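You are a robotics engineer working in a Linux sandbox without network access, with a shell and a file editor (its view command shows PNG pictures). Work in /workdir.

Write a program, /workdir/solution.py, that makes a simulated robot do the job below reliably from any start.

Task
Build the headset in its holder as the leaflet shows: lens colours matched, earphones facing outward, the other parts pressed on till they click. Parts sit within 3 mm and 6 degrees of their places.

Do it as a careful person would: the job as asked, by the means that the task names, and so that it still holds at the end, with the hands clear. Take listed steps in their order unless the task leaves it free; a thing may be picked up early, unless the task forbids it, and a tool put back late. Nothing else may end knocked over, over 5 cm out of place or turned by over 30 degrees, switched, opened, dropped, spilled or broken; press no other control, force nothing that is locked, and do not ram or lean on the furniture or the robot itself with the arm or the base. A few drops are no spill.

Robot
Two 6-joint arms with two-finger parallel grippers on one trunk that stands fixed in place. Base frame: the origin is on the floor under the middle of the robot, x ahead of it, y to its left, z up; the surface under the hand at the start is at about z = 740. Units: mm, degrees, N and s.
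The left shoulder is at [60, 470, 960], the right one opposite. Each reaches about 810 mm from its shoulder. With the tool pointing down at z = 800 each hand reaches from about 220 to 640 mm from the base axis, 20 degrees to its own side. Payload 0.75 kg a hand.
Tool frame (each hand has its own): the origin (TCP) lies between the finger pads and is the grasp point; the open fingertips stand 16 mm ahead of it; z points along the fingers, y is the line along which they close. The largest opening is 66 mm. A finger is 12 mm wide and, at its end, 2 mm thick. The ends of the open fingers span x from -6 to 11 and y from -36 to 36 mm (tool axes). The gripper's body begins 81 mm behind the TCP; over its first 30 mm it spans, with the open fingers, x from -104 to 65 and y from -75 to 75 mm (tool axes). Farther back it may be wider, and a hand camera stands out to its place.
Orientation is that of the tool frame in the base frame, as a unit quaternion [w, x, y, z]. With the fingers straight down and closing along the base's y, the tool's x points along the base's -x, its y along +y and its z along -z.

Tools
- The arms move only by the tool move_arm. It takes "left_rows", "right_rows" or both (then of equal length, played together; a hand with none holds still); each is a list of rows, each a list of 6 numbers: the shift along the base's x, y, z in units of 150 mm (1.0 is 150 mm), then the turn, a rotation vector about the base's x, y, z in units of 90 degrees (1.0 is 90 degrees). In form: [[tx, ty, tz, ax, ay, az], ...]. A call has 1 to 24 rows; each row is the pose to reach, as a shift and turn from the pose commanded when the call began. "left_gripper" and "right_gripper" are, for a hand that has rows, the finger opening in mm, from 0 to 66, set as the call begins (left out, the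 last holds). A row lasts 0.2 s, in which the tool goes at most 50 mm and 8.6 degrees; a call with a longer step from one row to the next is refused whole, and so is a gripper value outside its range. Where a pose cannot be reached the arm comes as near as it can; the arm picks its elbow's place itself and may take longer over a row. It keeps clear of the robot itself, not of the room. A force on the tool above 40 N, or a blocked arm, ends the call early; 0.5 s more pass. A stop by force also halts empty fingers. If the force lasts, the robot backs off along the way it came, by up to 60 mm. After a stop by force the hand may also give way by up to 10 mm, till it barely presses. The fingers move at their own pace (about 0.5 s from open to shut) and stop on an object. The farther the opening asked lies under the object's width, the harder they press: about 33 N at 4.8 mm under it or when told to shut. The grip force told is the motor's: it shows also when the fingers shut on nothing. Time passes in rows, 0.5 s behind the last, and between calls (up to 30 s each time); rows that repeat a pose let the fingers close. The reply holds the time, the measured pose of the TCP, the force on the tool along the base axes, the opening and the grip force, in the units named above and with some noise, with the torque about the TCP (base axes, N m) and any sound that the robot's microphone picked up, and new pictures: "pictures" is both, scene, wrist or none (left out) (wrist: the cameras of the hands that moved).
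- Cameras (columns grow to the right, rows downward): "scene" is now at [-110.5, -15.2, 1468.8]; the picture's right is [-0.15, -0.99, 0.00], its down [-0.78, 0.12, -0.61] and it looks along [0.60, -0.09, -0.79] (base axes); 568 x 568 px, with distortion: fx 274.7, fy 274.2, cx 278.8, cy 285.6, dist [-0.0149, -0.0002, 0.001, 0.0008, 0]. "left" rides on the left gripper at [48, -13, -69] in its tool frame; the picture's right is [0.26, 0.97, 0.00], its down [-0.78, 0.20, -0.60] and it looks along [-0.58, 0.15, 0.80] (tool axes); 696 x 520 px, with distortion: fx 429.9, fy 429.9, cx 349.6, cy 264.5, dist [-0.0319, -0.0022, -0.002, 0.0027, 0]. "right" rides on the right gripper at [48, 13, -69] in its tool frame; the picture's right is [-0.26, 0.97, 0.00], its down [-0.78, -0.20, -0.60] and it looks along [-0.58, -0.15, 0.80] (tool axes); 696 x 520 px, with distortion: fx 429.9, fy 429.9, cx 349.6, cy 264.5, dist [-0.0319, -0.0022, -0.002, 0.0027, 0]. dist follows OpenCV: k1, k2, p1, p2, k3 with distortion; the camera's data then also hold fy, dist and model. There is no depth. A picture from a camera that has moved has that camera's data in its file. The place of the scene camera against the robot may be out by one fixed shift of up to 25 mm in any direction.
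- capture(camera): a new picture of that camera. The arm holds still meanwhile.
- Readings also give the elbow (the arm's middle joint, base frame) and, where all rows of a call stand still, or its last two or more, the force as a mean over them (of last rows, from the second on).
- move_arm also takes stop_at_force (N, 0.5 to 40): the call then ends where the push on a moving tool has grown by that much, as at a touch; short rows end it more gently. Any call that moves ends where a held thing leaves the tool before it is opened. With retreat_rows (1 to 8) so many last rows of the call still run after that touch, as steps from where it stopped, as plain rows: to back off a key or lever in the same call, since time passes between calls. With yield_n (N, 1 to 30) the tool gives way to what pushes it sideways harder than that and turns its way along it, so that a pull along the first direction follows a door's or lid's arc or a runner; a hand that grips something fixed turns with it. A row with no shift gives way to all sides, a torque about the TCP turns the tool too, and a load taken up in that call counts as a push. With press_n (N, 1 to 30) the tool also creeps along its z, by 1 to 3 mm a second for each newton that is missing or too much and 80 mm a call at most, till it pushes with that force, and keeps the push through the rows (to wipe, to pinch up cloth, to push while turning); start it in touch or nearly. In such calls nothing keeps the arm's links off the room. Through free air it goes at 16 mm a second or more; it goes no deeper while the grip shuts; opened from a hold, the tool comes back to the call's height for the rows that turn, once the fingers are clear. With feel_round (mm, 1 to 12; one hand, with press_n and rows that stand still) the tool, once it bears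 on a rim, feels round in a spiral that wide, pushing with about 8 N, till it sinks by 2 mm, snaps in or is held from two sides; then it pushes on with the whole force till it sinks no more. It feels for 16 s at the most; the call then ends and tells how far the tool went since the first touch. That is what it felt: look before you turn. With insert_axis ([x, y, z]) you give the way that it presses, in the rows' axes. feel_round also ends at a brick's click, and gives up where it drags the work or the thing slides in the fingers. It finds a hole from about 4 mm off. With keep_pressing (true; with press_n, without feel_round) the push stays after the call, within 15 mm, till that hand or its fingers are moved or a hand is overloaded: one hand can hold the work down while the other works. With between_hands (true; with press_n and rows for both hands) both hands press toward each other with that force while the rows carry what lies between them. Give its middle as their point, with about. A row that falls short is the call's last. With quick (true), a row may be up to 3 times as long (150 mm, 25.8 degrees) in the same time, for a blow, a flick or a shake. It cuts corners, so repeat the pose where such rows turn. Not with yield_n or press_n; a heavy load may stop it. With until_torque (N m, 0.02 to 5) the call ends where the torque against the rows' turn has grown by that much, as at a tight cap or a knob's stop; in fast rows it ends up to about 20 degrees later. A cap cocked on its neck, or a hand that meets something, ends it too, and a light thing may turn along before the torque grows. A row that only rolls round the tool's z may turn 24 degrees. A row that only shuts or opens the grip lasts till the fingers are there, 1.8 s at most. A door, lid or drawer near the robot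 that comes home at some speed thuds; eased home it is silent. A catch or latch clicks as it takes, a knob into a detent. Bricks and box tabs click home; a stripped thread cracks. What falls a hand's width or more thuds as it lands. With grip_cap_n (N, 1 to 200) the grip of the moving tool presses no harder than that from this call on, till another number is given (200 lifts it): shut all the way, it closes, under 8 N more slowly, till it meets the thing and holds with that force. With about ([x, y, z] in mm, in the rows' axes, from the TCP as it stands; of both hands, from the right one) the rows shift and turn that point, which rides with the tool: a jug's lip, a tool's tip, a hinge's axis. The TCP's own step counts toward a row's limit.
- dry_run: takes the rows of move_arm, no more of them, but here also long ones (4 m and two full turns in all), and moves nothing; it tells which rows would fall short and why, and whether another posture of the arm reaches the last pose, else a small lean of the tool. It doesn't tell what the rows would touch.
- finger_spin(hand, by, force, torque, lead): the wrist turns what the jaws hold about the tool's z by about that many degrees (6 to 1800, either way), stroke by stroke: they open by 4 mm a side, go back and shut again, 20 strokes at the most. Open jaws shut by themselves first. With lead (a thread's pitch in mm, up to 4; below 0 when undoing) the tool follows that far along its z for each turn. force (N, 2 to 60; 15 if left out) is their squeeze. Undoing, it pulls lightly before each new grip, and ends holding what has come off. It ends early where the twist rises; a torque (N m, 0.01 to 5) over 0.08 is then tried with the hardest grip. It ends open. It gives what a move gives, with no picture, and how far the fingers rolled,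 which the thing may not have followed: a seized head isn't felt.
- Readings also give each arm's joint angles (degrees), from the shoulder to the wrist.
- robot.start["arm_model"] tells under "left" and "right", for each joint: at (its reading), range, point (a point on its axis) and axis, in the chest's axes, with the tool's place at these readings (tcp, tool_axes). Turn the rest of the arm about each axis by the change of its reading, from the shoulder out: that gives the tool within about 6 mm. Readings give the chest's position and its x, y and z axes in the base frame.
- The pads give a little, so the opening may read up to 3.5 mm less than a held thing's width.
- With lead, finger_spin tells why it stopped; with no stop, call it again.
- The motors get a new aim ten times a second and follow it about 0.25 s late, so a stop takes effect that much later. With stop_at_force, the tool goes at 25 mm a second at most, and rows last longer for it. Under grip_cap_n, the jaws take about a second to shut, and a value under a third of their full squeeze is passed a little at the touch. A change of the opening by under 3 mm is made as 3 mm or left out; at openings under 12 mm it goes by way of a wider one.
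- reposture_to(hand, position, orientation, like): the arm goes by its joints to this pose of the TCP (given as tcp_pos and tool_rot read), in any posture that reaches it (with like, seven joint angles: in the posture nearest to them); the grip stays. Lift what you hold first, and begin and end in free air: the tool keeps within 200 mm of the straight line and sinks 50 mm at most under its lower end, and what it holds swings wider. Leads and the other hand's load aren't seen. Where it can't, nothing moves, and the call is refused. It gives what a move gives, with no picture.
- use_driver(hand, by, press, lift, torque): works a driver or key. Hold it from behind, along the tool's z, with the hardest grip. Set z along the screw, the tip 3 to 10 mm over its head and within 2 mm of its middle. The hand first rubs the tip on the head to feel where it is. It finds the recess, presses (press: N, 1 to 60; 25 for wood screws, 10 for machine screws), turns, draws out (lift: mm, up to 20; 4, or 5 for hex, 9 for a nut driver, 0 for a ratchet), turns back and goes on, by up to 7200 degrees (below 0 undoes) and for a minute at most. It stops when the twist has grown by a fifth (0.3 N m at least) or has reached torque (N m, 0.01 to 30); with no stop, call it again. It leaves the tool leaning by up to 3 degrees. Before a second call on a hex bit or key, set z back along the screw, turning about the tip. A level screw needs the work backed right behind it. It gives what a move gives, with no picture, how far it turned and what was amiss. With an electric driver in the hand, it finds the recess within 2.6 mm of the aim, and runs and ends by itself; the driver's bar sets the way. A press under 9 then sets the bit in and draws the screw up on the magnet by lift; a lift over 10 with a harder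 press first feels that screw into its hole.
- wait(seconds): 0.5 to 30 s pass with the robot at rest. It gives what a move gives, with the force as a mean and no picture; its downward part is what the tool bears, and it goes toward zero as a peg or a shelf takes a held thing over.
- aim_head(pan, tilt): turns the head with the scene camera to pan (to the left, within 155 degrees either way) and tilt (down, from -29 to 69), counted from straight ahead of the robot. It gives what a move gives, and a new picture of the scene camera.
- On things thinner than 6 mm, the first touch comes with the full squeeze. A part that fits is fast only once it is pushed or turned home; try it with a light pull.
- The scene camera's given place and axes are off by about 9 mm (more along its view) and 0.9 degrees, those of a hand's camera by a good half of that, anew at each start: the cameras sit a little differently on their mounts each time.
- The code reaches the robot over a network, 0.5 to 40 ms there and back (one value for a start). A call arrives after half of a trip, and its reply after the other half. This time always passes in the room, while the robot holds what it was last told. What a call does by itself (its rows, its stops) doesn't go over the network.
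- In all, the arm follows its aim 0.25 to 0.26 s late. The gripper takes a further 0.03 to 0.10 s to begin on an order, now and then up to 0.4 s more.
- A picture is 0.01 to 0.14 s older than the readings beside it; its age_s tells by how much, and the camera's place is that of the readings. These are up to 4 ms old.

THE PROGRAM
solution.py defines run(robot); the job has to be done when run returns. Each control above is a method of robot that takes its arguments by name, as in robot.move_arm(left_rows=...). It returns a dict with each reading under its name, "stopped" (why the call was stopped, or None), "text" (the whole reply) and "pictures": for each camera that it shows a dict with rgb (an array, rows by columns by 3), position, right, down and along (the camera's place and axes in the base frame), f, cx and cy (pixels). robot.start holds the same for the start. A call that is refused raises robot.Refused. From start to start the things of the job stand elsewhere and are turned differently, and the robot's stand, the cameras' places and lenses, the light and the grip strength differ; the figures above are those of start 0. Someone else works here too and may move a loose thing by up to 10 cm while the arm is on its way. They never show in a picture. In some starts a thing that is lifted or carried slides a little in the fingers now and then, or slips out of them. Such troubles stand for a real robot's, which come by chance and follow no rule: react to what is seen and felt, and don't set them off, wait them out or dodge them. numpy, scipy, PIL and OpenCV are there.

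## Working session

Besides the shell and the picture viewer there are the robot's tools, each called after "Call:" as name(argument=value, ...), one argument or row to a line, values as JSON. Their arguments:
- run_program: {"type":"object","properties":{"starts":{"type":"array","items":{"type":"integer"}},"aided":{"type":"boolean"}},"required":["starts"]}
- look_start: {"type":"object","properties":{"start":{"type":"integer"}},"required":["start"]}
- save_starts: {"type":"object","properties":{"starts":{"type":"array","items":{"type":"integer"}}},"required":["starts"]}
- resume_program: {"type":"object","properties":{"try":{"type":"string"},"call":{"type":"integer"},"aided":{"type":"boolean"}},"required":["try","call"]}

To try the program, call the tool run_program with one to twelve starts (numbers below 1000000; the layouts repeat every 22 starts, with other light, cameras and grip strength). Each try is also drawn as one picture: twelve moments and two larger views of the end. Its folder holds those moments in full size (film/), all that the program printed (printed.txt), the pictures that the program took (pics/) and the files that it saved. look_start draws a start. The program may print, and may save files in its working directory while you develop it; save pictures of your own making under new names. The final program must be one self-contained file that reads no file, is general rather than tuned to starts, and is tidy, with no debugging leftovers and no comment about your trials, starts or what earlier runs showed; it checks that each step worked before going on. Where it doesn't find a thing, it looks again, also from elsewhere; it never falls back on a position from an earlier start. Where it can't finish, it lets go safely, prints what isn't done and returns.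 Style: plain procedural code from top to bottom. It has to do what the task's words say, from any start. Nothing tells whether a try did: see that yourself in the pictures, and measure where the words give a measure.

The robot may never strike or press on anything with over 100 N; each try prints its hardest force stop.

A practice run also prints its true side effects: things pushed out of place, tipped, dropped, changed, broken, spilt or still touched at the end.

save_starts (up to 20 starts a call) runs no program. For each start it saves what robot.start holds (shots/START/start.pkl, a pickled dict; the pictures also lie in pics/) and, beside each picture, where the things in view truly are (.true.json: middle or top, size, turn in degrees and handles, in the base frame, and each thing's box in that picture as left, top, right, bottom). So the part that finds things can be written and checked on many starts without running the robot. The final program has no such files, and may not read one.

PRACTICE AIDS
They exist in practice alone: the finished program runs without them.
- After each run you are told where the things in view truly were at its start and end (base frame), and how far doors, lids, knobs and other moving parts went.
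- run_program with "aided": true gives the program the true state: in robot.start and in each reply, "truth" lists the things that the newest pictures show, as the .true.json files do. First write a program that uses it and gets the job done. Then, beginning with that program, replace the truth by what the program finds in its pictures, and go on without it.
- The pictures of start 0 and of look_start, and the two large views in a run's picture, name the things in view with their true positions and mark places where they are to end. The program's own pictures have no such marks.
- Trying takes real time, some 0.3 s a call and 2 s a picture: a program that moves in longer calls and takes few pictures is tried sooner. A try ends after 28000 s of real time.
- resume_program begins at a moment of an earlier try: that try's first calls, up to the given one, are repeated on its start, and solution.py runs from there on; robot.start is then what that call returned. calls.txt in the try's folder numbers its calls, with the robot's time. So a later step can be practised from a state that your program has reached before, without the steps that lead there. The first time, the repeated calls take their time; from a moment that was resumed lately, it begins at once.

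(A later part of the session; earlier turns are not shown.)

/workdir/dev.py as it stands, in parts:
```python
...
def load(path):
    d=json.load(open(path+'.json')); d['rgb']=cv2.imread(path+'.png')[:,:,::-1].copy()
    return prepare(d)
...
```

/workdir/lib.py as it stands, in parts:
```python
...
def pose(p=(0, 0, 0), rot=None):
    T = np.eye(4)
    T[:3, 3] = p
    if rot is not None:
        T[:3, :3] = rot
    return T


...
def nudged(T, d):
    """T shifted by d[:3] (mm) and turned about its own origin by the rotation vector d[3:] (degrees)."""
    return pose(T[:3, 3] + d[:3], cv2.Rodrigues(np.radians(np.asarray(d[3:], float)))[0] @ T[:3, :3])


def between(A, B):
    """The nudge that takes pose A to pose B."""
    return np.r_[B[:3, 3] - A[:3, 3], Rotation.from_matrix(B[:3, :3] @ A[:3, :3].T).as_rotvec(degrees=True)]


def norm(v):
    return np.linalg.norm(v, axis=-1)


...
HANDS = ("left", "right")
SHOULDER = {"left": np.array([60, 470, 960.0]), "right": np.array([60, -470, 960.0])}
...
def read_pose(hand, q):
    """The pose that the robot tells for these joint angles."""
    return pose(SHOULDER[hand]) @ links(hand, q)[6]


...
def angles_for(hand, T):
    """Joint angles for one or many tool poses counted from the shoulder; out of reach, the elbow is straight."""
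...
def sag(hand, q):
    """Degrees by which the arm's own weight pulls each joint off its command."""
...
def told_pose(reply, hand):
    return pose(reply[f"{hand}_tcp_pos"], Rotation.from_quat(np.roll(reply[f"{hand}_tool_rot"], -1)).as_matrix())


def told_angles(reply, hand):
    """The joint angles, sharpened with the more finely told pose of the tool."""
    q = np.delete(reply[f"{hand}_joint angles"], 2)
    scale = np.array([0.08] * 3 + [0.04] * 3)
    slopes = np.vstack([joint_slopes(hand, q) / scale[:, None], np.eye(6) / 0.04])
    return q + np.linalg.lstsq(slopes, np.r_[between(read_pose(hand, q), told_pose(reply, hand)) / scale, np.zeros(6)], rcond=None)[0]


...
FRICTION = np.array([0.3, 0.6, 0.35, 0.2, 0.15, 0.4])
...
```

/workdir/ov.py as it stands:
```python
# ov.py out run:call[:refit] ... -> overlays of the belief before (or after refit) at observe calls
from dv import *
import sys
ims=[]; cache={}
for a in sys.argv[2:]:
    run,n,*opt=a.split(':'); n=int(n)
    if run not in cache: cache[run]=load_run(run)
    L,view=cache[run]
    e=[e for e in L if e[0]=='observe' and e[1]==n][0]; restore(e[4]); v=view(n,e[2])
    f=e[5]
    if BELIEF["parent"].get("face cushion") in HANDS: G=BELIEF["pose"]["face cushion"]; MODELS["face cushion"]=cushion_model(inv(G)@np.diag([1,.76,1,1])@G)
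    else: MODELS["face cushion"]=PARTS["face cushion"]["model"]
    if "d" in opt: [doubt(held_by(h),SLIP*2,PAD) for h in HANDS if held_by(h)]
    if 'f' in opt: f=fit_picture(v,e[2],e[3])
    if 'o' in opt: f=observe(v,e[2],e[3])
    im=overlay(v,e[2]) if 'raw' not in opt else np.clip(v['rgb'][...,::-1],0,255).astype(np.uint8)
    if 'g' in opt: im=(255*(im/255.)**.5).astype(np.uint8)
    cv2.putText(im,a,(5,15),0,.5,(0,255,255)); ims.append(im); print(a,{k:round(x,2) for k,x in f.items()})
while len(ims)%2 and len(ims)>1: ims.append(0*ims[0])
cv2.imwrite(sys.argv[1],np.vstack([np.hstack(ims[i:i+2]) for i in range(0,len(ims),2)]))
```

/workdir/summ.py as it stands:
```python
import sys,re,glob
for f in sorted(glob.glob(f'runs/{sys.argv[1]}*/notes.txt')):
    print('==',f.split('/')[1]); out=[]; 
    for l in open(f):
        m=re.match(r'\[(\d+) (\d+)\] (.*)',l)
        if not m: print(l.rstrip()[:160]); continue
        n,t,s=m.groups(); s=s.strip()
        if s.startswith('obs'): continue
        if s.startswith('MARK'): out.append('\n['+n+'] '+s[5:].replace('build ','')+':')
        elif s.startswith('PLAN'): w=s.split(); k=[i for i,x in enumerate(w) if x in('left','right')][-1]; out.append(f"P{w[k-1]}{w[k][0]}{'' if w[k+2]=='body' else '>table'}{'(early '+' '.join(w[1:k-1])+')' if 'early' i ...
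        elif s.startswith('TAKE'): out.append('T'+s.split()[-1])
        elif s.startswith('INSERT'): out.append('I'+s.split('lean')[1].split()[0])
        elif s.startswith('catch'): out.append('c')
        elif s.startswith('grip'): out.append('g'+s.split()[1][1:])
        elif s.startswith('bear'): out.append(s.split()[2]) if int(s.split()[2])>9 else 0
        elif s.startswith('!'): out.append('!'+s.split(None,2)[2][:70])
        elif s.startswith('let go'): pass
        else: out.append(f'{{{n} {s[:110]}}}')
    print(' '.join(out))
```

View /workdir/runs/020_start64/film.png

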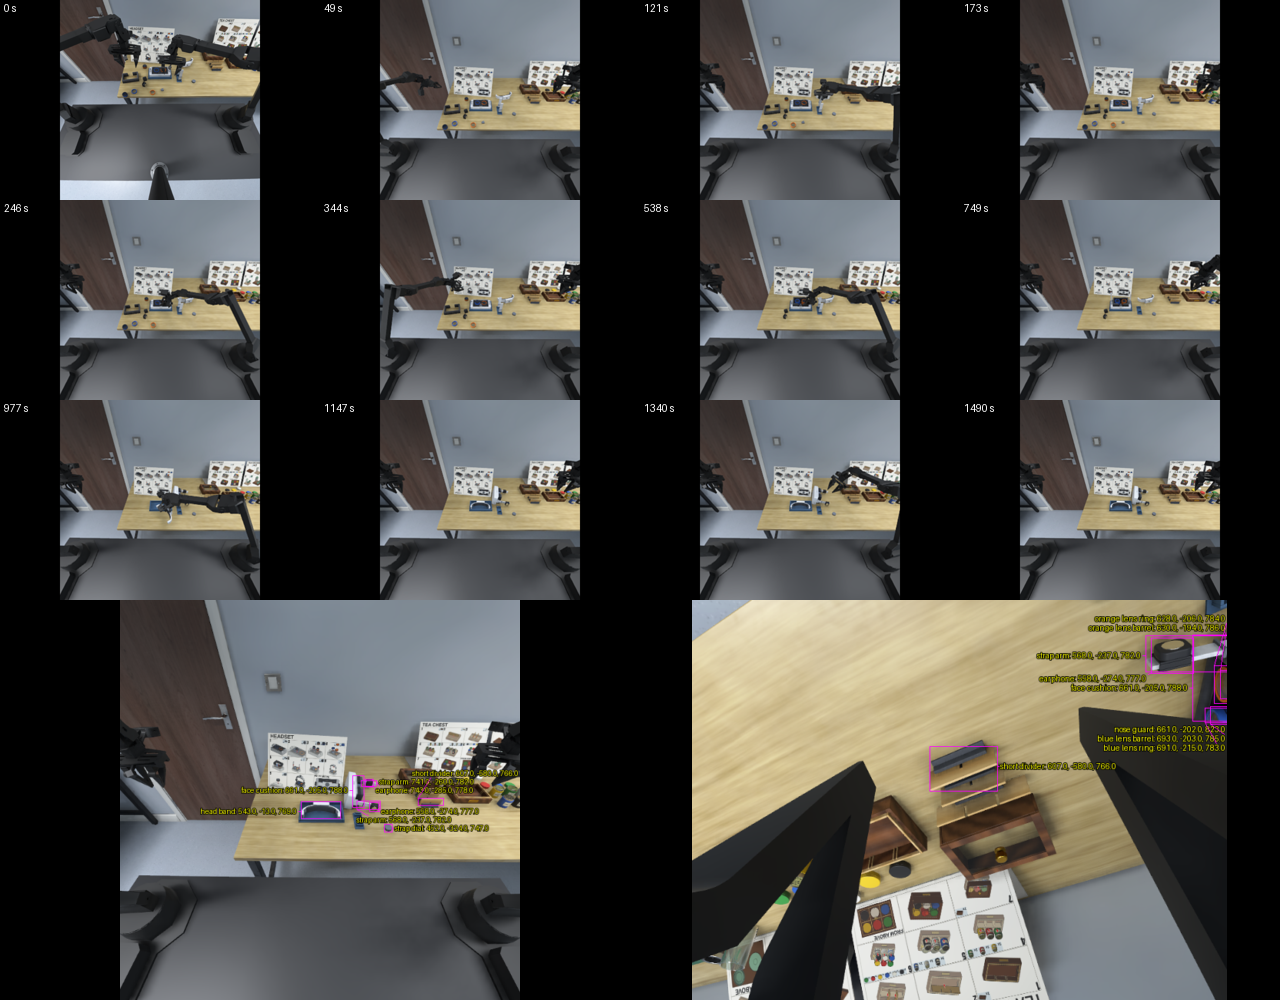

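```bash
cd /workdir; nt(){ grep -v ' obs ' runs/$1/notes.txt | awk -F'[][ ]' "\$2>=$2 && \$2<=$3" | cut -c1-${4:-200}; }; nt 020_start64 505 537; echo; nt 020_start64 120 154;  echo; nt 020_start51 133 152; nt 020_start51 165 215
```

```text
[505 854] MARK build head band
[505 854] PLAN head band 6.58 right 476 body [  0.   0. 160.] 
[505 854] TAKE head band right 476 lean 22
[514 868]  grip 0.57 12.5 [ 629. -302.  790.] <631,-296,791 y-72 t81 f761> <547,-16,777 y-90 t0 f748>
[514 868] INSERT head band right lean 60 [ 51.  36.  86. -83.  45. -76.]
[517 874]  grip 0.51 12.5 [-1.6  1.2 30.7 -1.   0.2 -0.5] <544,-14,976 y90 t0 f933> <547,-16,777 y-90 t0 f748>
[517 874]  catch [1. 1.]
[521 880]   bear r 5 [-1.  1.  5.] [-4.9 -1.4 12.7 -0.3 -6.2  0.6] <536,-17,958 y91 t7 f912> <547,-16,777 y-90 t0 f748>
[522 883]   bear r 5 [-6. -7.  4.] [ 0.1 -0.2  9.8 -0.6 -5.8  0.1] <540,-16,956 y91 t7 f909> <547,-16,777 y-90 t0 f748>
[523 885]   bear r 5 [-2. -3. -2.] [ 0.8 -0.5  8.2 -0.2  0.5 -0.2] <545,-17,956 y91 t2 f909> <547,-16,777 y-90 t0 f748>
[524 885]  grip 0.51 12.5 [ 0.9 -0.3  9.4  0.7 -0.7  0.1] <545,-17,956 y91 t2 f909> <547,-16,777 y-90 t0 f748>
[525 889]   bear r 7 [-3. -4.  7.] [ 1.2 -1.   6.1  0.1  0.  -0.3] <545,-18,955 y91 t3 f907> <547,-16,777 y-90 t0 f748>
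[526 891]   bear r 4 [1. 0. 5.] [ 1.1 -1.2 -1.1 -0.5  0.1 -0.1] <546,-16,945 y91 t0 f901> <547,-16,777 y-89 t0 f748>
[527 893]   bear r 12 [-0. -3. 12.] [ 1.3 -0.9 -2.  -0.4 -0.3 -0.2] <546,-16,944 y91 t1 f900> <547,-16,777 y-89 t0 f748>
[528 894]   bear r 18 [ 0. -3. 19.] [ 1.  -1.2 -3.  -1.  -0.3  0.2] <546,-16,944 y91 t1 f900> <547,-16,777 y-89 t0 f748>
[529 896]   bear r 24 [-2. -4. 25.] [ 0.6 -1.5 -3.7 -1.2 -0.4  0.3] <546,-16,944 y91 t1 f900> <547,-16,777 y-90 t0 f748>
[530 898]   bear r 29 [-2. -3. 28.] [-0.3 -1.7 -6.5 -1.7 -0.2  0.5] <546,-16,944 y90 t1 f900> <546,-16,777 y-90 t0 f748>
[531 900]   bear r 34 [ 0. -2. 29.] [ -1.8  -2.6 -15.6  -2.4   0.4   0.4] <545,-17,944 y90 t1 f900> <546,-16,777 y-90 t0 f748>
[532 902]   bear r 38 [-4. -4. 31.] [ -4.2  -2.1 -35.4  -3.    1.2   0.5] <545,-16,944 y90 t0 f901> <546,-16,777 y-90 t0 f748>
[533 903]   ! move_arm  stopped in row 3 (right hand): the force on the tool passed its limit at 41 N (the readings are from after the stop); the commanded pose is now the measured one
[533 903] TROUBLE the right arm stopped: stopped in row 3 (right hand): the force on the tool passed its limit at 41 N (the readings are from after the stop); the commanded pose is now the measured on
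[536 906] GET RID head band
[537 912]   ! move_arm thud, thud, thud stopped in row 19 (right hand): the held thing left the tool; the commanded pose is now the measured one
[537 912] TROUBLE the right arm stopped: stopped in row 19 (right hand): the held thing left the tool; the commanded pose is now the measured one

[122 239]  grip 0.66 13.2 [326. -64. 793.] <329,-61,793 y7 t0 f781> <547,-15,777 y-90 t0 f748>
[122 239] INSERT nose guard right lean 37 [ 37.  57.  53.  35.  54. -77.]
[124 243]  grip 0.42 13.2 [ 0.4 -1.7 31.5 -0.3  0.5 -0. ] <514,-16,831 y-90 t8 f818> <547,-15,777 y-90 t0 f748>
[124 243]  catch [-1. -1.]
[128 249]   bear r 6 [1. 1. 6.] [ 3.5  2.4  8.   6.5 -6.7 -0. ] <515,-13,807 y-89 t17 f792> <548,-14,777 y-90 t0 f748>
[129 252]   bear r 6 [6. 6. 1.] [-1.5 -2.4  3.3  5.9 -6.5  0.2] <511,-18,803 y-89 t16 f788> <546,-16,777 y-90 t0 f748>
[130 254]   bear r 6 [-4. -1.  3.] [-1.7 -2.8  2.5 -0.4 -0.2 -0.1] <511,-17,802 y-90 t8 f789> <546,-16,777 y-90 t0 f748>
[131 254]  grip 0.47 13.2 [-0.5 -1.3  2.7  0.1 -2.6  2. ] <511,-17,802 y-90 t8 f789> <546,-16,777 y-90 t0 f748>
[132 257]   bear r 7 [-4. -5.  8.] [ 0.6 -0.3  1.9 -0.2 -0.2  0.3] <513,-16,802 y-92 t7 f788> <547,-16,777 y-90 t0 f748>
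[133 259]   bear r 12 [-4. -5. 14.] [ 0.8 -0.5  1.9 -0.3 -0.5  0. ] <513,-16,801 y-93 t7 f788> <547,-16,777 y-90 t0 f748>
[134 261]   bear r 18 [-2. -3. 16.] [ 1.4 -0.6  1.9 -0.5 -0.6  0.6] <514,-17,801 y-92 t7 f788> <547,-16,777 y-90 t0 f748>
[135 263]   bear r 24 [-5. -4. 21.] [ 1.9 -1.3  2.  -0.7 -0.7  0.5] <514,-17,801 y-92 t7 f788> <548,-16,777 y-90 t0 f748>
[136 265]   bear r 29 [-5. -4. 25.] [ 1.8 -1.2  2.  -0.8 -1.1  0.7] <514,-17,801 y-92 t6 f788> <548,-16,777 y-90 t0 f748>
[137 267]   bear r 34 [-6. -5. 27.] [ 1.7 -1.3  2.  -0.8 -1.2  0.3] <514,-17,801 y-92 t6 f788> <548,-16,777 y-90 t0 f748>
[138 269]   bear r 38 [-6. -3. 30.] [ 1.8 -1.6  2.1 -1.  -1.4  0.4] <514,-17,801 y-92 t6 f788> <548,-16,777 y-90 t0 f748>
[139 271]   bear r 42 [-8. -6. 34.] [ 1.7 -1.6  2.1 -1.2 -1.6  0.4] <514,-17,801 y-92 t6 f788> <548,-16,777 y-90 t0 f748>
[140 272]   bear r 6 [8. 5. 7.] [ 1.6 -0.8  2.  -1.1 -2.2  0.1] <514,-17,802 y-92 t6 f788> <548,-16,777 y-90 t0 f748>
[141 272]  grip 0.42 13.2 [ 0.5 -1.   1.4 -3.2 -1.   0.7] <514,-17,802 y-92 t6 f788> <548,-16,777 y-90 t0 f748>
[143 276]  let go [ 1.2 -1.9  1.3 -3.1 -1.   0.5] <512,-16,801 y-90 t0 f789> <546,-16,777 y-90 t0 f748>
[144 276] POKE nose guard
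[148 284]   bear r 5 [1. 1. 7.] [-1.3  0.2  1.1  0.8  1.   1.6] <512,-15,801 y-90 t0 f789> <546,-16,777 y-90 t0 f748>
[149 286]   bear r 10 [ 0.  0. 12.] [-1.3  0.2  1.1  0.8  1.   1.6] <512,-15,801 y-90 t0 f789> <546,-16,777 y-90 t0 f748>
[150 288]   bear r 15 [ 2.  2. 17.] [-1.3  0.2  1.1  0.8  1.   1.6] <512,-15,801 y-90 t0 f789> <546,-16,777 y-90 t0 f748>
[151 290]   bear r 20 [ 1.  2. 20.] [-1.3  0.2  1.1  0.8  1.   1.6] <512,-15,801 y-90 t2 f789> <546,-16,777 y-90 t0 f748>
[152 292]   ! move_arm snap 
[152 292]   bear r 25 [ 4.  2. 20.] [-1.3  0.2  1.1  0.8  1.   1.6] <513,-16,800 y-90 t0 f788> <547,-16,777 y-90 t0 f748>
[153 294]   bear r 6 [4. 4. 9.] [-1.3  0.2  1.1  0.8  1.   1.6] <514,-15,800 y-90 t0 f788> <548,-15,777 y-90 t0 f748>
[154 295] MARK build blue lens barrel
[154 295] PLAN blue lens barrel 3.11 left 880 body [ 3. 32. 48.] 
[154 295] TAKE blue lens barrel left 880 lean 29

[133 235] MARK build orange lens barrel
[133 235] PLAN orange lens barrel 2.2 left 777 body [  3. -32.  48.] 
[133 235] TAKE orange lens barrel left 777 lean 22
[144 250]  grip 0.45 40.5 [315. 204. 792.] <315,203,793 y-82 t0 f780> <496,35,777 y-90 t0 f748>
[144 250] INSERT orange lens barrel left lean 22 [47. 53. 54. -1. 49.  3.]
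[146 255]  grip 0.41 40.5 [ 0.1  1.4 32.6 -0.3  0.1 -0.3] <499,4,834 y-156 t0 f820> <496,35,777 y-90 t0 f748>
[146 255]  catch [-0.7  0.7]
[150 261]   ! move_arm  stopped in row 7 (left hand): the force on the tool passed its limit at 40 N (the readings are from after the stop); the commanded pose is now the measured one
[150 261] TROUBLE the left arm stopped: stopped in row 7 (left hand): the force on the tool passed its limit at 40 N (the readings are from after the stop); the commanded pose is now the measured one
[152 263] GET RID orange lens barrel
[165 282]  found [376. 245. 753.] <377,245,753 y-82 t0 f740> <497,35,777 y-90 t0 f748> tilt 0
[165 282] MARK build orange lens barrel
[165 282] PLAN orange lens barrel 2.3 left 951 body [  3. -32.  48.] 
[165 282] TAKE orange lens barrel left 951 lean 22
[178 301]  grip 0.73 40.5 [369. 249. 791.] <369,248,791 y-82 t2 f777> <497,35,777 y-90 t0 f748>
[178 301] INSERT orange lens barrel left lean 20 [ 43.  54.  54.  12.  54. 143.]
[181 310]  grip 0.68 40.5 [ 2.9 -3.5 51.5  1.9  0.2  0.4] <502,-1,852 y160 t2 f838> <497,35,777 y-90 t0 f748>
[181 310]  catch [-0.7  0.7]
[186 316]   bear l 6 [ 4. -4.  1.] [ 4.2  1.3 16.  -1.5 -3.1  0.1] <503,5,817 y160 t3 f803> <497,35,777 y-90 t0 f748>
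[187 318]   bear l 6 [ 8. -6. -3.] [-2.8  6.3  9.3 -0.8 -2.2 -0.6] <496,10,811 y159 t2 f797> <497,35,777 y-90 t0 f748>
[188 321]   bear l 6 [-8.  8.  1.] [-0.8  6.2 16.6  2.8  1.5 -0. ] <499,9,818 y160 t4 f803> <497,35,777 y-90 t0 f748>
[189 321]  grip 0.64 40.5 [-0.6  5.9 16.9  2.5  1.2  0. ] <499,9,818 y160 t4 f803> <497,35,777 y-90 t0 f748>
[190 323]   bear l 7 [ 6. -6. -0.] [ 1.6  1.9 18.5  2.1  0.9 -0.1] <501,5,819 y160 t3 f805> <497,35,777 y-90 t0 f748>
[191 325]   bear l 12 [ 6. -5. -2.] [-1.7  5.2 19.7  3.2  1.5 -0.1] <498,8,821 y160 t4 f806> <497,35,777 y-90 t0 f748>
[192 327]   bear l 6 [-5.  6. -1.] [ 2.6  6.3 31.8  5.5  2.4  0. ] <502,9,833 y160 t7 f816> <497,35,777 y-90 t0 f748>
[193 327]  grip 0.67 40.5 [ 2.3  6.5 31.7  5.7  2.4 -0. ] <502,9,833 y160 t7 f816> <497,35,777 y-90 t0 f748>
[195 329]  grip 0.68 40.5 [ 4.4 -5.3 37.6  1.2  0.4 -0. ] <504,-2,838 y160 t2 f825> <497,35,777 y-90 t0 f748>
[202 350]  BESIDE [ 5.4 -4.1 41.5  0.8  0.7 -0.1] <505,-1,842 y160 t2 f829> <497,35,777 y-90 t0 f748>
[202 350]  catch [-1.   0.1]
[207 356]   bear l 6 [-4.  4.  1.] [ 4.4 -0.1 24.   0.8 -4.7  0.1] <503,3,825 y160 t4 f810> <497,35,777 y-90 t0 f748>
[208 358]   bear l 6 [ 9. -9. -4.] [-12.4  -5.4  14.5   1.3  -3.6  -0.9] <486,-2,815 y159 t3 f801> <497,35,777 y-90 t0 f748>
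[209 360]   bear l 6 [-9.  8.  0.] [-11.7  -6.6  20.7   1.6   1.7  -1.5] <488,-4,822 y159 t3 f808> <497,35,777 y-90 t0 f748>
[210 360]  grip 0.63 40.5 [-11.8  -6.4  20.7   2.3   1.7  -1.6] <488,-4,822 y159 t3 f808> <497,35,777 y-90 t0 f748>
[211 363]   bear l 7 [ 3. -4.  0.] [ 1.6 -0.8 23.3  1.6  0.6 -0.2] <501,2,824 y160 t2 f811> <497,35,777 y-90 t0 f748>
[212 365]   bear l 12 [ 7. -7. -1.] [-2.2  4.7 27.6  2.6  1.6 -0.1] <498,7,829 y160 t3 f814> <497,35,777 y-90 t0 f748>
[213 367]   bear l 6 [-7.  6. -1.] [-1.1  6.1 39.   4.5  2.9 -0.6] <499,8,840 y160 t5 f824> <497,35,777 y-90 t0 f748>
[214 367]  grip 0.69 40.5 [-1.1  6.  39.   4.3  2.6 -0.4] <499,8,840 y160 t5 f824> <497,35,777 y-90 t0 f748>
```

```bash
cd /workdir; export OMP_NUM_THREADS=1; cat an10.py; python3 an10.py 020_start51 left 143 156; awk -F'[][ ]' '$2>=133 && $2<=152' runs/020_start51/notes.txt | grep obs | cut -c1-220; python3 ov.py v/a.png 020_start51:136:o:g 020_start51:144:o:g 020_start51:146:o:g 020_start51:148:o:g >/dev/null
```

```text
import sys,pickle
from lib import *
np.set_printoptions(precision=1,suppress=True,linewidth=220)
run,hand,a,b=sys.argv[1],sys.argv[2],int(sys.argv[3]),int(sys.argv[4])
L=pickle.load(open(f'runs/{run}/log.pkl','rb'))
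for e in L:
    if e[0]=='call' and a<=e[1]<=b and f'{hand}_tcp_pos' in e[4]:
        r=e[4]; rows=e[3].get(hand+'_rows')
        aim=e[5].get(hand)
        if rows is not None and aim is not None:
            aim=nudged(aim,np.array(rows[-1])*[150,150,150,90,90,90])
        cq=angles_for(hand,pose(-SHOULDER[hand])@aim) if aim is not None else None
        q=told_angles(r,hand)
        print(e[1],e[2],len(rows or []),np.array(r[hand+'_tcp_pos']),q,'cmd-q',cq-q if cq is not None else '','F',np.array(r[hand+'_ft_force']),r[hand+'_gripper_width'],(r['text'][:150] if 'short' in r['text'] else ''))
143 move_arm 4 [311.7 201.1 807.1] [ 58.7  20.5 119.  -32.9  44.  113. ] cmd-q [ 0.2 -1.5 -0.9 -0.2  0.2 -0.2] F [ 0.2  0.  -4.4] 40.5 
145 move_arm 16 [498.1   2.7 849.5] [47.1 50.6 53.2 -1.  52.8  2.8] cmd-q [ 0.  -0.2 -1.5 -0.   0.4 -0. ] F [-3.4  3.3  1.6] 40.5 
147 move_arm 3 [496.9   2.6 825.2] [47.4 49.2 62.3 -2.1 40.3  4.5] cmd-q [ 0.3 -2.4 -0.2 -0.  -0.3  0. ] F [ 8.2 -8.3 -3. ] 40.5 
149 move_arm 2 [497.5   0.9 826.7] [47.4 49.1 62.2 -1.8 39.9  4.2] cmd-q [-0.1 -1.8 -1.   0.2 -0.2 -0.6] F [-1.9  1.7 -2.1] 40.5 
150 move_arm 7 [498.4   2.8 822. ] [47.2 49.5 62.3 -1.9 39.7  3.8] cmd-q [ 0.1 -0.4 -0.1  0.   0.   0.2] F [ 3.  -2.9  1.1] 40.5 
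151 move_arm 1 [498.4   2.8 822. ] [47.2 49.5 62.3 -1.9 39.7  3.8] cmd-q [ 0.  -0.1  0.2 -0.  -0.2  0. ] F [ 2.3 -2.   1.8] 40.5 
152 move_arm 3 [502.   -2.1 857.6] [47.2 47.1 60.3 -1.7 42.6  3.5] cmd-q [-0.  -1.6  0.2  0.1 -0.1 -0.3] F [ 1.7 -1.9 -4.6] 40.5 
153 move_arm 17 [383.7 232.4 820.9] [ 47.4  21.1 114.6 -34.6  43.3 102.8] cmd-q [-0.6  1.3  1.2  0.4 -3.1  0.2] F [ 0.7 -0.5  2.5] 40.5 
155 move_arm 5 [379.8 234.  788.7] [ 48.4  25.6 115.9 -40.   39.9 109.7] cmd-q [-0.7  1.5  0.9 -0.2 -3.2  0.6] F [ 0.8 -0.2  2.2] 40.5 
156 move_arm 3 [378.  236.1 783.6] [ 48.3  26.3 116.  -39.8  39.7 110.2] cmd-q [-1.4  1.4  1.1  0.1 -3.3  0.1] F [-0.9 -0.6  2.9] 40.5 
[133 235] obs left camera {'body': 0.74, 'blue lens barr': 0.76, 'orange lens ri': 0.76, 'blue lens ring': 0.83, 'orange lens ba': 0.74, 'nose guard': 0.57, 'left earphone': 0.72}
[136 243] obs left camera {'orange lens ba': 0.66, 'orange lens ri': 0.74, 'face cushion': 0.7, 'left earphone': 0.53, 'holder': 0.81}
[138 244] obs left camera {'orange lens ba': 0.56, 'face cushion': 0.75, 'orange lens ri': 0.72, 'left earphone': 0.64}
[144 250] obs left camera {'orange lens ba': 0.45, 'orange lens ri': 0.75, 'face cushion': 0.72, 'holder': 0.76}
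[144 250] obs left camera {'orange lens ba': 0.44, 'orange lens ri': 0.75, 'face cushion': 0.72, 'holder': 0.76}
[146 255] obs left camera {'body': 0.81, 'holder': 0.8, 'right strap ar': 0.65, 'orange lens ba': 0.41, 'blue lens barr': 0.37}
[146 255] obs left camera {'body': 0.81, 'holder': 0.8, 'right strap ar': 0.65, 'orange lens ba': 0.4, 'blue lens barr': 0.36}
[148 257] obs left camera {'body': 0.71, 'holder': 0.72, 'right strap ar': 0.69, 'orange lens ba': 0.41, 'blue lens barr': 0.37}
```

```bash
cd /workdir; export OMP_NUM_THREADS=1; python3 - <<'E'
import pickle
from lib import *
np.set_printoptions(precision=2,suppress=True,linewidth=220)
L=pickle.load(open('runs/020_start51/log.pkl','rb'))
for e in L:
    if e[0]=='call' and e[1] in(149,150):
        aim=e[5]['left']; q=told_angles(e[4],'left'); print('q',q,'sag',sag('left',q))
        for r in [np.zeros(6)]+e[3]['left_rows']:
            print(np.array(r)*[150,150,150,90,90,90],angles_for('left',pose(-SHOULDER['left'])@nudged(aim,np.array(r)*[150,150,150,90,90,90])))
        print(e[4]['text'][:700])
    if e[0]=='observe' and e[1]==148: print(e[4][1]['left'])
E
```

```text
{'q': array([47.36, 49.17, 62.27, -2.11, 40.35,  4.52]), 'width': 40.5, 'aim': array([[ -0.61,   0.7 ,   0.37, 499.44],
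       [  0.6 ,   0.71,  -0.37,  -4.77],
       [ -0.52,  -0.01,  -0.86, 854.1 ],
       [  0.  ,   0.  ,   0.  ,   1.  ]]), 'bias': array([-0.  , -0.27, -0.03,  0.05,  0.02, -0.09]), 'force': array([ 8.2, -8.3, -3. ]), 'push': 0.0}
q [47.36 49.13 62.22 -1.83 39.93  4.19] sag [0.   1.27 0.52 0.01 0.2  0.  ]
[0. 0. 0. 0. 0. 0.] [47.64 46.77 62.05 -2.16 40.05  4.55]
[ 4.87 -0.56 -0.15 -0.37 -0.43 -0.32] [47.26 47.33 61.23 -1.68 39.74  3.57]
[ 4.87 -0.56 -0.15 -0.37 -0.43 -0.32] [47.26 47.33 61.23 -1.68 39.74  3.57]
clock: 259.0
left_tcp_pos: [497.5, 0.9, 826.7]
left_tool_rot: [0.229, 0.365, 0.897, -0.096]
left_ft_force: [-1.9, 1.7, -2.1]
left_ft_torque: [0.01, 0.13, 0.06]
left_gripper_width: 40.5
left_gripper_force: 33.1
left_joint angles: [47.4, 49.2, 0.0, 62.2, -1.8, 39.9, 4.2]
left_elbow: [240.1, 273.9, 1110.9]
right_tcp_pos: [353.1, -498.6, 1091.5]
right_tool_rot: [0.045, 0.043, 0.998, -0.003]
right_ft_force: [0.7, 0.3, 0.9]
right_ft_torque: [-0.01, 0.01, -0.03]
right_gripper_width: 30.9
right_gripper_force: 0.1
right_joint angles: [-5.6, -15.4, 0.0, 100.6, 0.0, 89.7, -0.7]
right_elbow: [38.2, -468.2, 1265.1]
left joints allow a turn about the tool's z of: [180.0, -170.0]
chest position: [0.2, -0.1
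q [47.2  49.54 62.28 -1.89 39.74  3.82] sag [0.   1.28 0.52 0.01 0.2  0.  ]
[0. 0. 0. 0. 0. 0.] [47.26 47.33 61.23 -1.68 39.74  3.57]
[  1.7    3.67 -10.53   0.9    0.27   0.08] [47.01 48.27 61.23 -2.1  39.62  3.54]
[ -3.25   3.59 -16.4    1.12   1.04   0.28] [47.31 48.37 61.97 -1.95 39.48  4.06]
[ -3.24   3.59 -17.56   1.12   1.04   0.28] [47.31 48.48 62.01 -1.96 39.34  4.07]
[ -3.44   3.6  -18.27   1.24   1.13   0.21] [47.31 48.58 61.9  -1.91 39.49  3.97]
[ -4.64   4.88 -22.44   1.64   1.52   0.22] [47.31 48.84 62.05 -1.9  39.64  3.97]
[ -5.86   6.19 -26.58   2.05   1.9    0.23] [47.31 49.1  62.2  -1.89 39.79  3.97]
[ -5.86   6.19 -26.58   2.05   1.9    0.23] [47.31 49.1  62.2  -1.89 39.79  3.97]
clock: 261.0
left_tcp_pos: [498.4, 2.8, 822.0]
left_tool_rot: [0.228, 0.367, 0.897, -0.094]
left_ft_force: [3.0, -2.9, 1.1]
left_ft_torque: [0.1, 0.18, 0.05]
left_gripper_width: 40.5
left_gripper_force: 33.9
left_joint angles: [47.2, 49.6, 0.0, 62.2, -1.9, 39.7, 3.8]
left_elbow: [240.9, 274.1, 1109.1]
right_tcp_pos: [353.1, -498.6, 1091.5]
right_tool_rot: [0.045, 0.043, 0.998, -0.003]
right_ft_force: [0.5, 0.6, 0.7]
right_ft_torque: [0.0, -0.03, 0.0]
right_gripper_width: 30.9
right_gripper_force: 0.0
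right_joint angles: [-5.6, -15.4, 0.0, 100.6, 0.0, 89.7, -0.7]
right_elbow: [38.2, -468.2, 1265.1]
left joints allow a turn about the tool's z of: [180.0, -170.0]
chest position: [0.2, -0.1, 960
```

View /workdir/v/a.png

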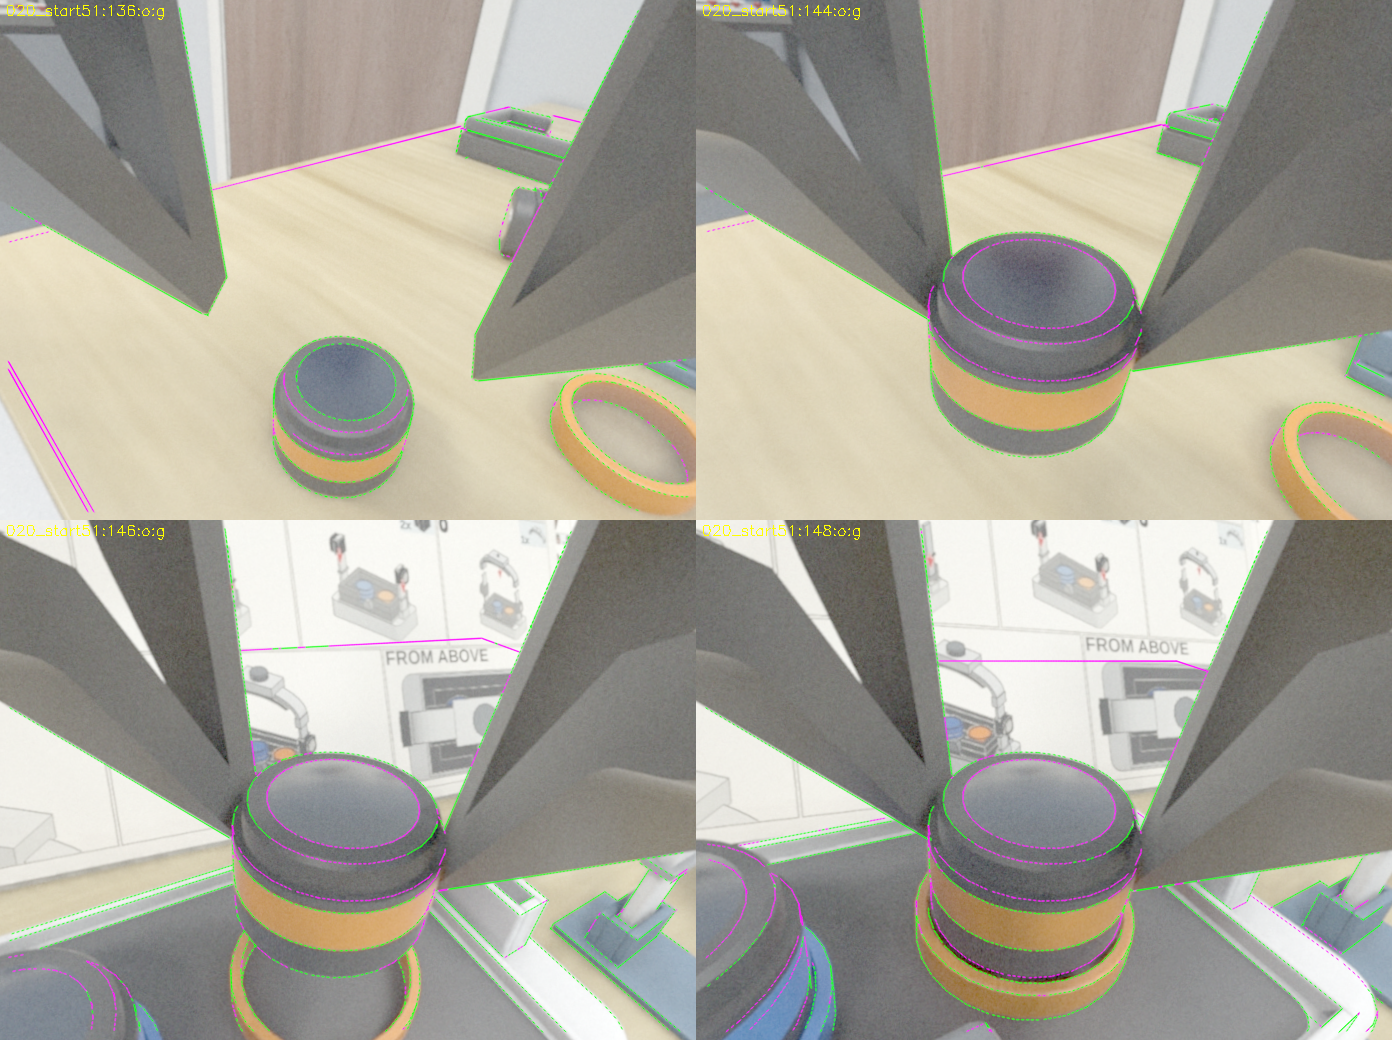

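```bash
cd /workdir; export OMP_NUM_THREADS=1; cat > t_aim.py <<'E'
import pickle,sys
from lib import *
np.set_printoptions(precision=1,suppress=True,linewidth=220)
S=np.array([150,150,150,90,90,90])
for run in sys.argv[1:]:
    L=pickle.load(open(f'runs/{run}/log.pkl','rb')); res={h:[] for h in HANDS}; lastq={}
    def flush(h,tag):
        if res[h]: r=np.array(res[h]); print(run,h,tag,len(r),'mean',r.mean(0),'sd',r.std(0))
        res[h].clear()
    for e in L:
        if e[0]!='call' or 'left_tcp_pos' not in e[4]: continue
        r=e[4]
        for h in HANDS:
            q=told_angles(r,h); rows=e[3].get(h+'_rows')
            if rows is not None:
                if r['stopped'] or 'short by' in r['text']:
                    flush(h,'before %d'%e[1]); print('   stop',(r['stopped'] or 'short')[:60],'sag nudge',between(told_pose(r,h),read_pose(h,q-sag(h,q))),'planned aim',between(told_pose(r,h),nudged(e[5][h],np.array(rows[-1])*S)))
                elif len(rows)>6 and norm(q-lastq[h])>25:
                    aim=nudged(e[5][h],np.array(rows[-1])*S); prev=nudged(e[5][h],np.array(rows[-3])*S)
                    head=angles_for(h,pose(-SHOULDER[h])@aim)-angles_for(h,pose(-SHOULDER[h])@prev)
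                    est=read_pose(h,q-sag(h,q)+FRICTION*np.clip(head/0.12,-1,1)); d=between(aim,est); d[3:]=aim[:3,:3].T@d[3:]
                    res[h].append(d)
            lastq[h]=q
    for h in HANDS: flush(h,'end')
E
python3 t_aim.py 020_start51 020_start64 018_start2 020_start44 020_start52 020_start55 020_start61 019_start19
```

```text
020_start51 left before 150 15 mean [-0.9 -0.3 -1.5 -0.   0.   0.1] sd [1.7 1.2 2.7 0.3 0.4 0.3]
   stop stopped in row 7 (left hand): the force on the tool passed i sag nudge [ 4.2 -4.5 18.1 -1.4 -1.3 -0. ] planned aim [ 0.  -1.9  5.4 -0.3 -0.2  0. ]
020_start51 left end 30 mean [ 3.6 -4.9 17.2  0.  -1.8  0. ] sd [1.8 1.6 1.7 0.2 0.2 0.4]
020_start51 right end 68 mean [-0.3 -0.5 -2.4 -0.2 -0.  -0.1] sd [1.6 1.2 1.2 0.2 0.2 0.2]
020_start64 right before 533 43 mean [-0.6  0.  -1.   0.1  0.  -0. ] sd [1.8 1.5 2.9 0.3 0.3 0.3]
   stop stopped in row 3 (right hand): the force on the tool passed  sag nudge [ 2.6  2.6 15.3  1.  -1.3  0.1] planned aim [-18.  -15.1 -80.8  -5.3   7.2   0.3]
   stop stopped in row 19 (right hand): the held thing left the tool sag nudge [ 0.1  0.9 13.1  0.7 -1.5 -0. ] planned aim [ -15.5   -4.3 -238.6   -5.4   23.6    0.6]
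020_start64 right before 577 4 mean [ 1.8  0.9 13.2  1.7 -0.  -0.5] sd [1.3 1.2 1.9 0.4 0.1 0.3]
   stop stopped in row 5 (right hand): the force on the tool passed  sag nudge [ 2.1  3.9 18.3  1.4 -1.3 -0. ] planned aim [ -4.1 -11.5 -61.3  -2.3   5.7  -0.3]
020_start64 left end 69 mean [-1.2 -0.2  0.  -0.1 -0.  -0.1] sd [1.4 1.5 2.  0.2 0.2 0.3]
020_start64 right end 45 mean [ 2.4  2.9 17.   1.2  0.2  1. ] sd [1.2 1.7 2.  0.2 0.2 0.4]
018_start2 right before 429 42 mean [-0.6  0.1 -1.   0.1 -0.   0.1] sd [1.6 1.5 2.  0.3 0.3 0.3]
   stop stopped in row 9 (right hand): the held thing left the tool; sag nudge [ 3.2  0.9 10.9  0.4 -1.3  0.1] planned aim [-62.3 217.9 156.6  18.6 -66.   12.2]
018_start2 left end 17 mean [-0.6 -0.5 -1.3 -0.1  0.1 -0.1] sd [1.7 1.5 2.2 0.2 0.2 0.3]
018_start2 right end 9 mean [ 2.6  0.9  8.8  0.9 -0.7  0.8] sd [1.3 0.8 2.3 0.3 0.3 0.3]
020_start44 left end 21 mean [-0.6 -0.1 -0.9 -0.   0.1  0.1] sd [1.6 1.3 1.5 0.2 0.2 0.3]
020_start44 right end 42 mean [ 0.3 -0.6 -1.3 -0.  -0.  -0. ] sd [1.6 1.6 2.  0.2 0.3 0.4]
020_start52 left end 30 mean [-0.2 -0.6 -1.4  0.   0.1  0.1] sd [1.5 1.4 2.3 0.2 0.3 0.3]
020_start52 right end 44 mean [-0.5 -0.1 -0.7 -0.1  0.1  0. ] sd [1.8 1.7 1.7 0.2 0.2 0.3]
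020_start55 left end 27 mean [-0.9 -0.2 -1.  -0.  -0.  -0.1] sd [1.8 1.6 1.5 0.2 0.2 0.3]
020_start55 right end 55 mean [-0.5 -0.1 -1.2 -0.   0.1 -0. ] sd [1.5 1.7 2.5 0.3 0.3 0.4]
020_start61 left end 37 mean [-0.6 -0.5 -1.6 -0.   0.  -0. ] sd [1.4 1.7 2.  0.2 0.2 0.2]
020_start61 right end 46 mean [-0.4 -0.1 -1.3 -0.1 -0.  -0. ] sd [2.  1.6 2.9 0.3 0.3 0.3]
019_start19 left end 26 mean [-0.2  0.  -0.3 -0.   0.2 -0. ] sd [2.1 1.7 4.5 0.3 0.5 0.3]
019_start19 right end 23 mean [-0.9  0.2 -0.9  0.1  0.1 -0.1] sd [1.5 1.1 2.  0.2 0.2 0.4]
```

```bash
cd /workdir; export OMP_NUM_THREADS=1; python3 - <<'E'
import pickle,glob
for f in sorted(glob.glob('runs/*/log.pkl')):
    try: L=pickle.load(open(f,'rb'))
    except Exception as x: continue
    n=[]
    for e in L:
        if isinstance(e,tuple) and e[0]=='call' and isinstance(e[4],dict) and 'short by' in e[4].get('text',''): n.append(e[1])
    if n: print(f,n)
E
python3 summ.py 020 | grep -v '^$' | grep -E '^==|TROUBLE|FIND|POKE [^f]| c .* c |pop|STROKE|early' | grep -v 'orange lens barrel: P2.3' | cut -c1-330 | awk '/^==/{skip=($2~/start(51|56|64)/)} !skip'; grep -h BESIDE -B1 runs/020_start{44,52,54,55,57,60,61,63,65}/notes.txt | grep -v '^--' | cut -c1-150 | head -0
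```

```text
runs/011_start0/log.pkl [2]
runs/014_start2/log.pkl [372]
runs/020_start64/log.pkl [577]
== 020_start44
[218] face cushion: P0.95r T7 g.77 I8 g.47 c g.55 g.52 {246 FIND face cushion [ 443. -115.  806.] <447,-114,808 y-90 t0 f789> <448,-114,777 y-90 t0 f748>} {250 found [ 443. -115.  809.] <447,-114,808 y-90 t0 f789> <448,-114,777 y-90 t0 f748> tilt 0} {250 POKE face cushion} 10 !snap 10 
[411] strap dial: P1.02r T7 g.59 I8 g.63 {433 BESIDE [ 0.6 -1.  28.5 -0.8  0.3 -0.1] <447,-117,1013 y131 t1 f1006> <447,-115,777 y-90 t0 f748>} c g.55 12 18 !snap 24 g.57 {451 END {'clicks': 10, 'pops': 0}}
== 020_start52
[41] nose guard: P8.07r>table T42 {43 TROUBLE the nose guard isn't where it was} {47 FIND nose guard [ 389. -137.  749.] <387,-143,749 y97 t78 f740> <497,35,777 y-90 t0 f748>} {53 found [ 391. -139.  749.] <387,-143,749 y97 t78 f740> <497,35,777 y-90 t0 f748> tilt 76} 
[53] nose guard: P10.1r>table T20 g.64 {64 TROUBLE the right arm has no free way} {67 GET RID nose guard} {67 TROUBLE the right arm has no free way} {70 GET RID nose guard} g.69 {77 FIND nose guard [ 500. -240.  747.] <495,-245,747 y0 t90 f740> <497,35,777 y-90 t0 f748>} {81 found [ 500. -240.  747.] <495,-245,747 y0 t90 f740>  
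[296] left strap arm: P3.82l T45 g.63 I45 g.71 {318 BESIDE [ 1.5 -0.7 38.  -0.4 -1.3  0.3] <497,123,887 y90 t1 f823> <498,36,777 y-90 t0 f748>} c g.76 12 g.74 g.79 {337 BESIDE [-1.1 -0.2 34.1  0.  -0.1 -0.1] <496,123,885 y90 t2 f821> <498,36,777 y-90 t0 f748>} c g.75 12 18 !snap 24 g.71 
[437] right earphone: P1.65r T29 {440 TROUBLE the right earphone isn't where it was} {444 FIND right earphone [ 415. -304.  758.] <372,-257,758 y130 t0 f740> <496,36,777 y-90 t0 f748>} {450 found [ 377. -252.  758.] <372,-257,758 y130 t0 f740> <496,36,777 y-90 t0 f748> tilt 0} 
[507] strap dial: P2.97l T29 g.77 I28 g.81 {529 BESIDE [ 0.7  1.8 30.2  1.1  1.5 -0.2] <497,36,1015 y-44 t1 f1007> <496,34,777 y-90 t0 f748>} c g.83 12 18 24 !snap 29 g.83 {549 END {'clicks': 10, 'pops': 0}}
== 020_start54
[234] face cushion: P4.03l>table T15 g.67 g.7 P1.84r T14 g.74 I15 g.55 c g.45 g.42 g.5 {290 BESIDE [-1.8  4.2 13.8  2.2  2.3 -0.1] <496,-110,820 y-91 t4 f797> <498,-114,777 y-90 t0 f748>} c g.47 g.47 {304 POKE face cushion} 10 !snap 10 
[493] strap dial: P1.9r T14 g.67 I15 g.7 {510 BESIDE [-0.6  0.2 29.9  0.5 -0.3  0.2] <497,-115,1015 y33 t1 f1008> <497,-115,777 y-90 t0 f748>} c g.58 12 18 24 29 !snap 34 g.63 {529 END {'clicks': 10, 'pops': 0}}
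== 020_start55
[39] nose guard: P11.89r>table T7 {41 TROUBLE the nose guard isn't where it was} {45 FIND nose guard [ 595. -277.  747.] <584,-360,747 y132 t90 f740> <547,-115,777 y-90 t0 f748>} {49 found [ 583. -359.  747.] <584,-360,747 y132 t90 f740> <547,-115,777 y-90 t0 f748> tilt 89} 
[461] strap dial: P3.32r T30 g.77 I29 g.75 {481 BESIDE [-0.7 -3.6 29.8 -0.4  0.3 -0.5] <546,-119,1016 y-175 t1 f1008> <546,-115,777 y-90 t0 f748>} c g.78 12 !snap 18 g.78 {498 END {'clicks': 10, 'pops': 0}}
== 020_start57
{47 FIND orange lens barrel unknown <435,210,753 y14 t0 f740>} {66 found [432. 207. 753.] <435,210,753 y14 t0 f740> <497,-65,777 y-90 t0 f748> tilt 0} {66 FIND right earphone unknown <321,-53,758 y103 t0 f740> <575,-210,758 y-119 t0 f740>} {75 found [317. -55. 758.] <321,-53,758 y103 t0 f740> <497,-65,777 y-90 t0 f748> tilt 0} {
[487] strap dial: P2.38r T22 g.72 I22 g.7 {505 BESIDE [-1.3 -2.1 32.  -0.  -0.3  0.5] <495,-67,1017 y96 t0 f1010> <496,-64,777 y-90 t0 f748>} c g.68 12 18 24 !snap 29 g.7 {524 END {'clicks': 10, 'pops': 0}}
== 020_start60
[41] nose guard: P10.32r>table T0 g.76 g.67 P7.02l>table T52 {62 TROUBLE the nose guard isn't where it was} {66 FIND nose guard [321. -28. 747.] <385,-12,747 y-177 t90 f740> <497,35,777 y-90 t0 f748>} {72 found [385.  -9. 747.] <385,-12,747 y-177 t90 f740> <497,35,777 y-90 t0 f748> tilt 89} 
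[449] strap dial: P3.05l T29 g.64 I29 g.68 {468 BESIDE [-1.1  1.2 31.5  1.7  1.8 -0.3] <496,35,1017 y134 t1 f1009> <496,34,777 y-90 t0 f748>} c g.54 12 18 24 29 !snap 34 g.63 {487 END {'clicks': 10, 'pops': 0}}
== 020_start61
[325] left earphone: P4.98r T44 g.47 I49 g.46 c g.4 g.41 g.42 {354 BESIDE [-2.6  1.  85.7  1.9  0.5  0.3] <496,28,943 y-91 t2 f925> <497,-64,777 y-91 t0 f748>} c g.42 g.38 g.4 {372 BESIDE [ 8.2 -2.9 96.7  1.4  0.  -0.8] <506,24,950 y-96 t2 f931> <497,-64,777 y-91 t0 f748>} c g.3 g.44 g.48 {390 BESIDE [ 1.2  2.6 92.   3.6 -0.2  0
[424] left earphone: P4.4r>table T7 g.65 g.67 P1.84l T29 g.76 I30 g.66 c g.59 g.55 {473 FIND left earphone [494.  27. 856.] <498,27,856 y90 t1 f838> <497,-65,777 y-90 t0 f748>} {477 found [495.  28. 856.] <498,27,856 y90 t1 f838> <497,-65,777 y-90 t0 f748> tilt 1} 
[537] strap dial: P2.81r T29 g.7 I29 g.64 {556 BESIDE [ 2.8 -3.6 34.7 -0.3 -0.4  0. ] <499,-68,1019 y142 t0 f1012> <496,-64,777 y-90 t0 f748>} c g.59 12 18 !snap 24 g.62 {574 END {'clicks': 10, 'pops': 0}}
== 020_start63
{47 FIND nose guard unknown <527,-219,747 y-6 t90 f740>} {55 found [ 526. -216.  747.] <527,-219,747 y-6 t90 f740> <497,-15,777 y-90 t0 f748> tilt 89} {55 missing []} 
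[55] surveyed: {55 STROKE blue lens ring (np.float64(11.62307021852721), 'right strap arm', 'right', np.int64(18)) (array([ 46.5 } T44 g.72 g.62 {75 PUT BACK right strap arm} I44 g.74 c g.75 g.73 {91 FIND blue lens ring [647. -72. 745.] <635,-84,745 y-106 t0 f740> <497,-15,777 y-90 t0 f748>} {95 found [635. -77. 745.] <635,-84,7
[467] strap dial: P4.23r T37 g.73 I35 g.68 {488 BESIDE [-0.4 -1.6 31.  -1.3  1.1  0. ] <496,-17,1016 y-148 t3 f1008> <496,-16,777 y-90 t0 f748>} c g.67 12 18 24 !snap 29 g.73 {508 END {'clicks': 10, 'pops': 0}}
== 020_start65
[414] strap dial: P2.48r T22 g.76 I22 g.72 {434 BESIDE [-2.9 -1.  28.8 -2.4  1.9  0.5] <493,-67,1014 y59 t3 f1006> <496,-66,777 y-90 t0 f748>} c g.67 12 18 24 !snap 29 g.74 {453 END {'clicks': 10, 'pops': 0}}
```

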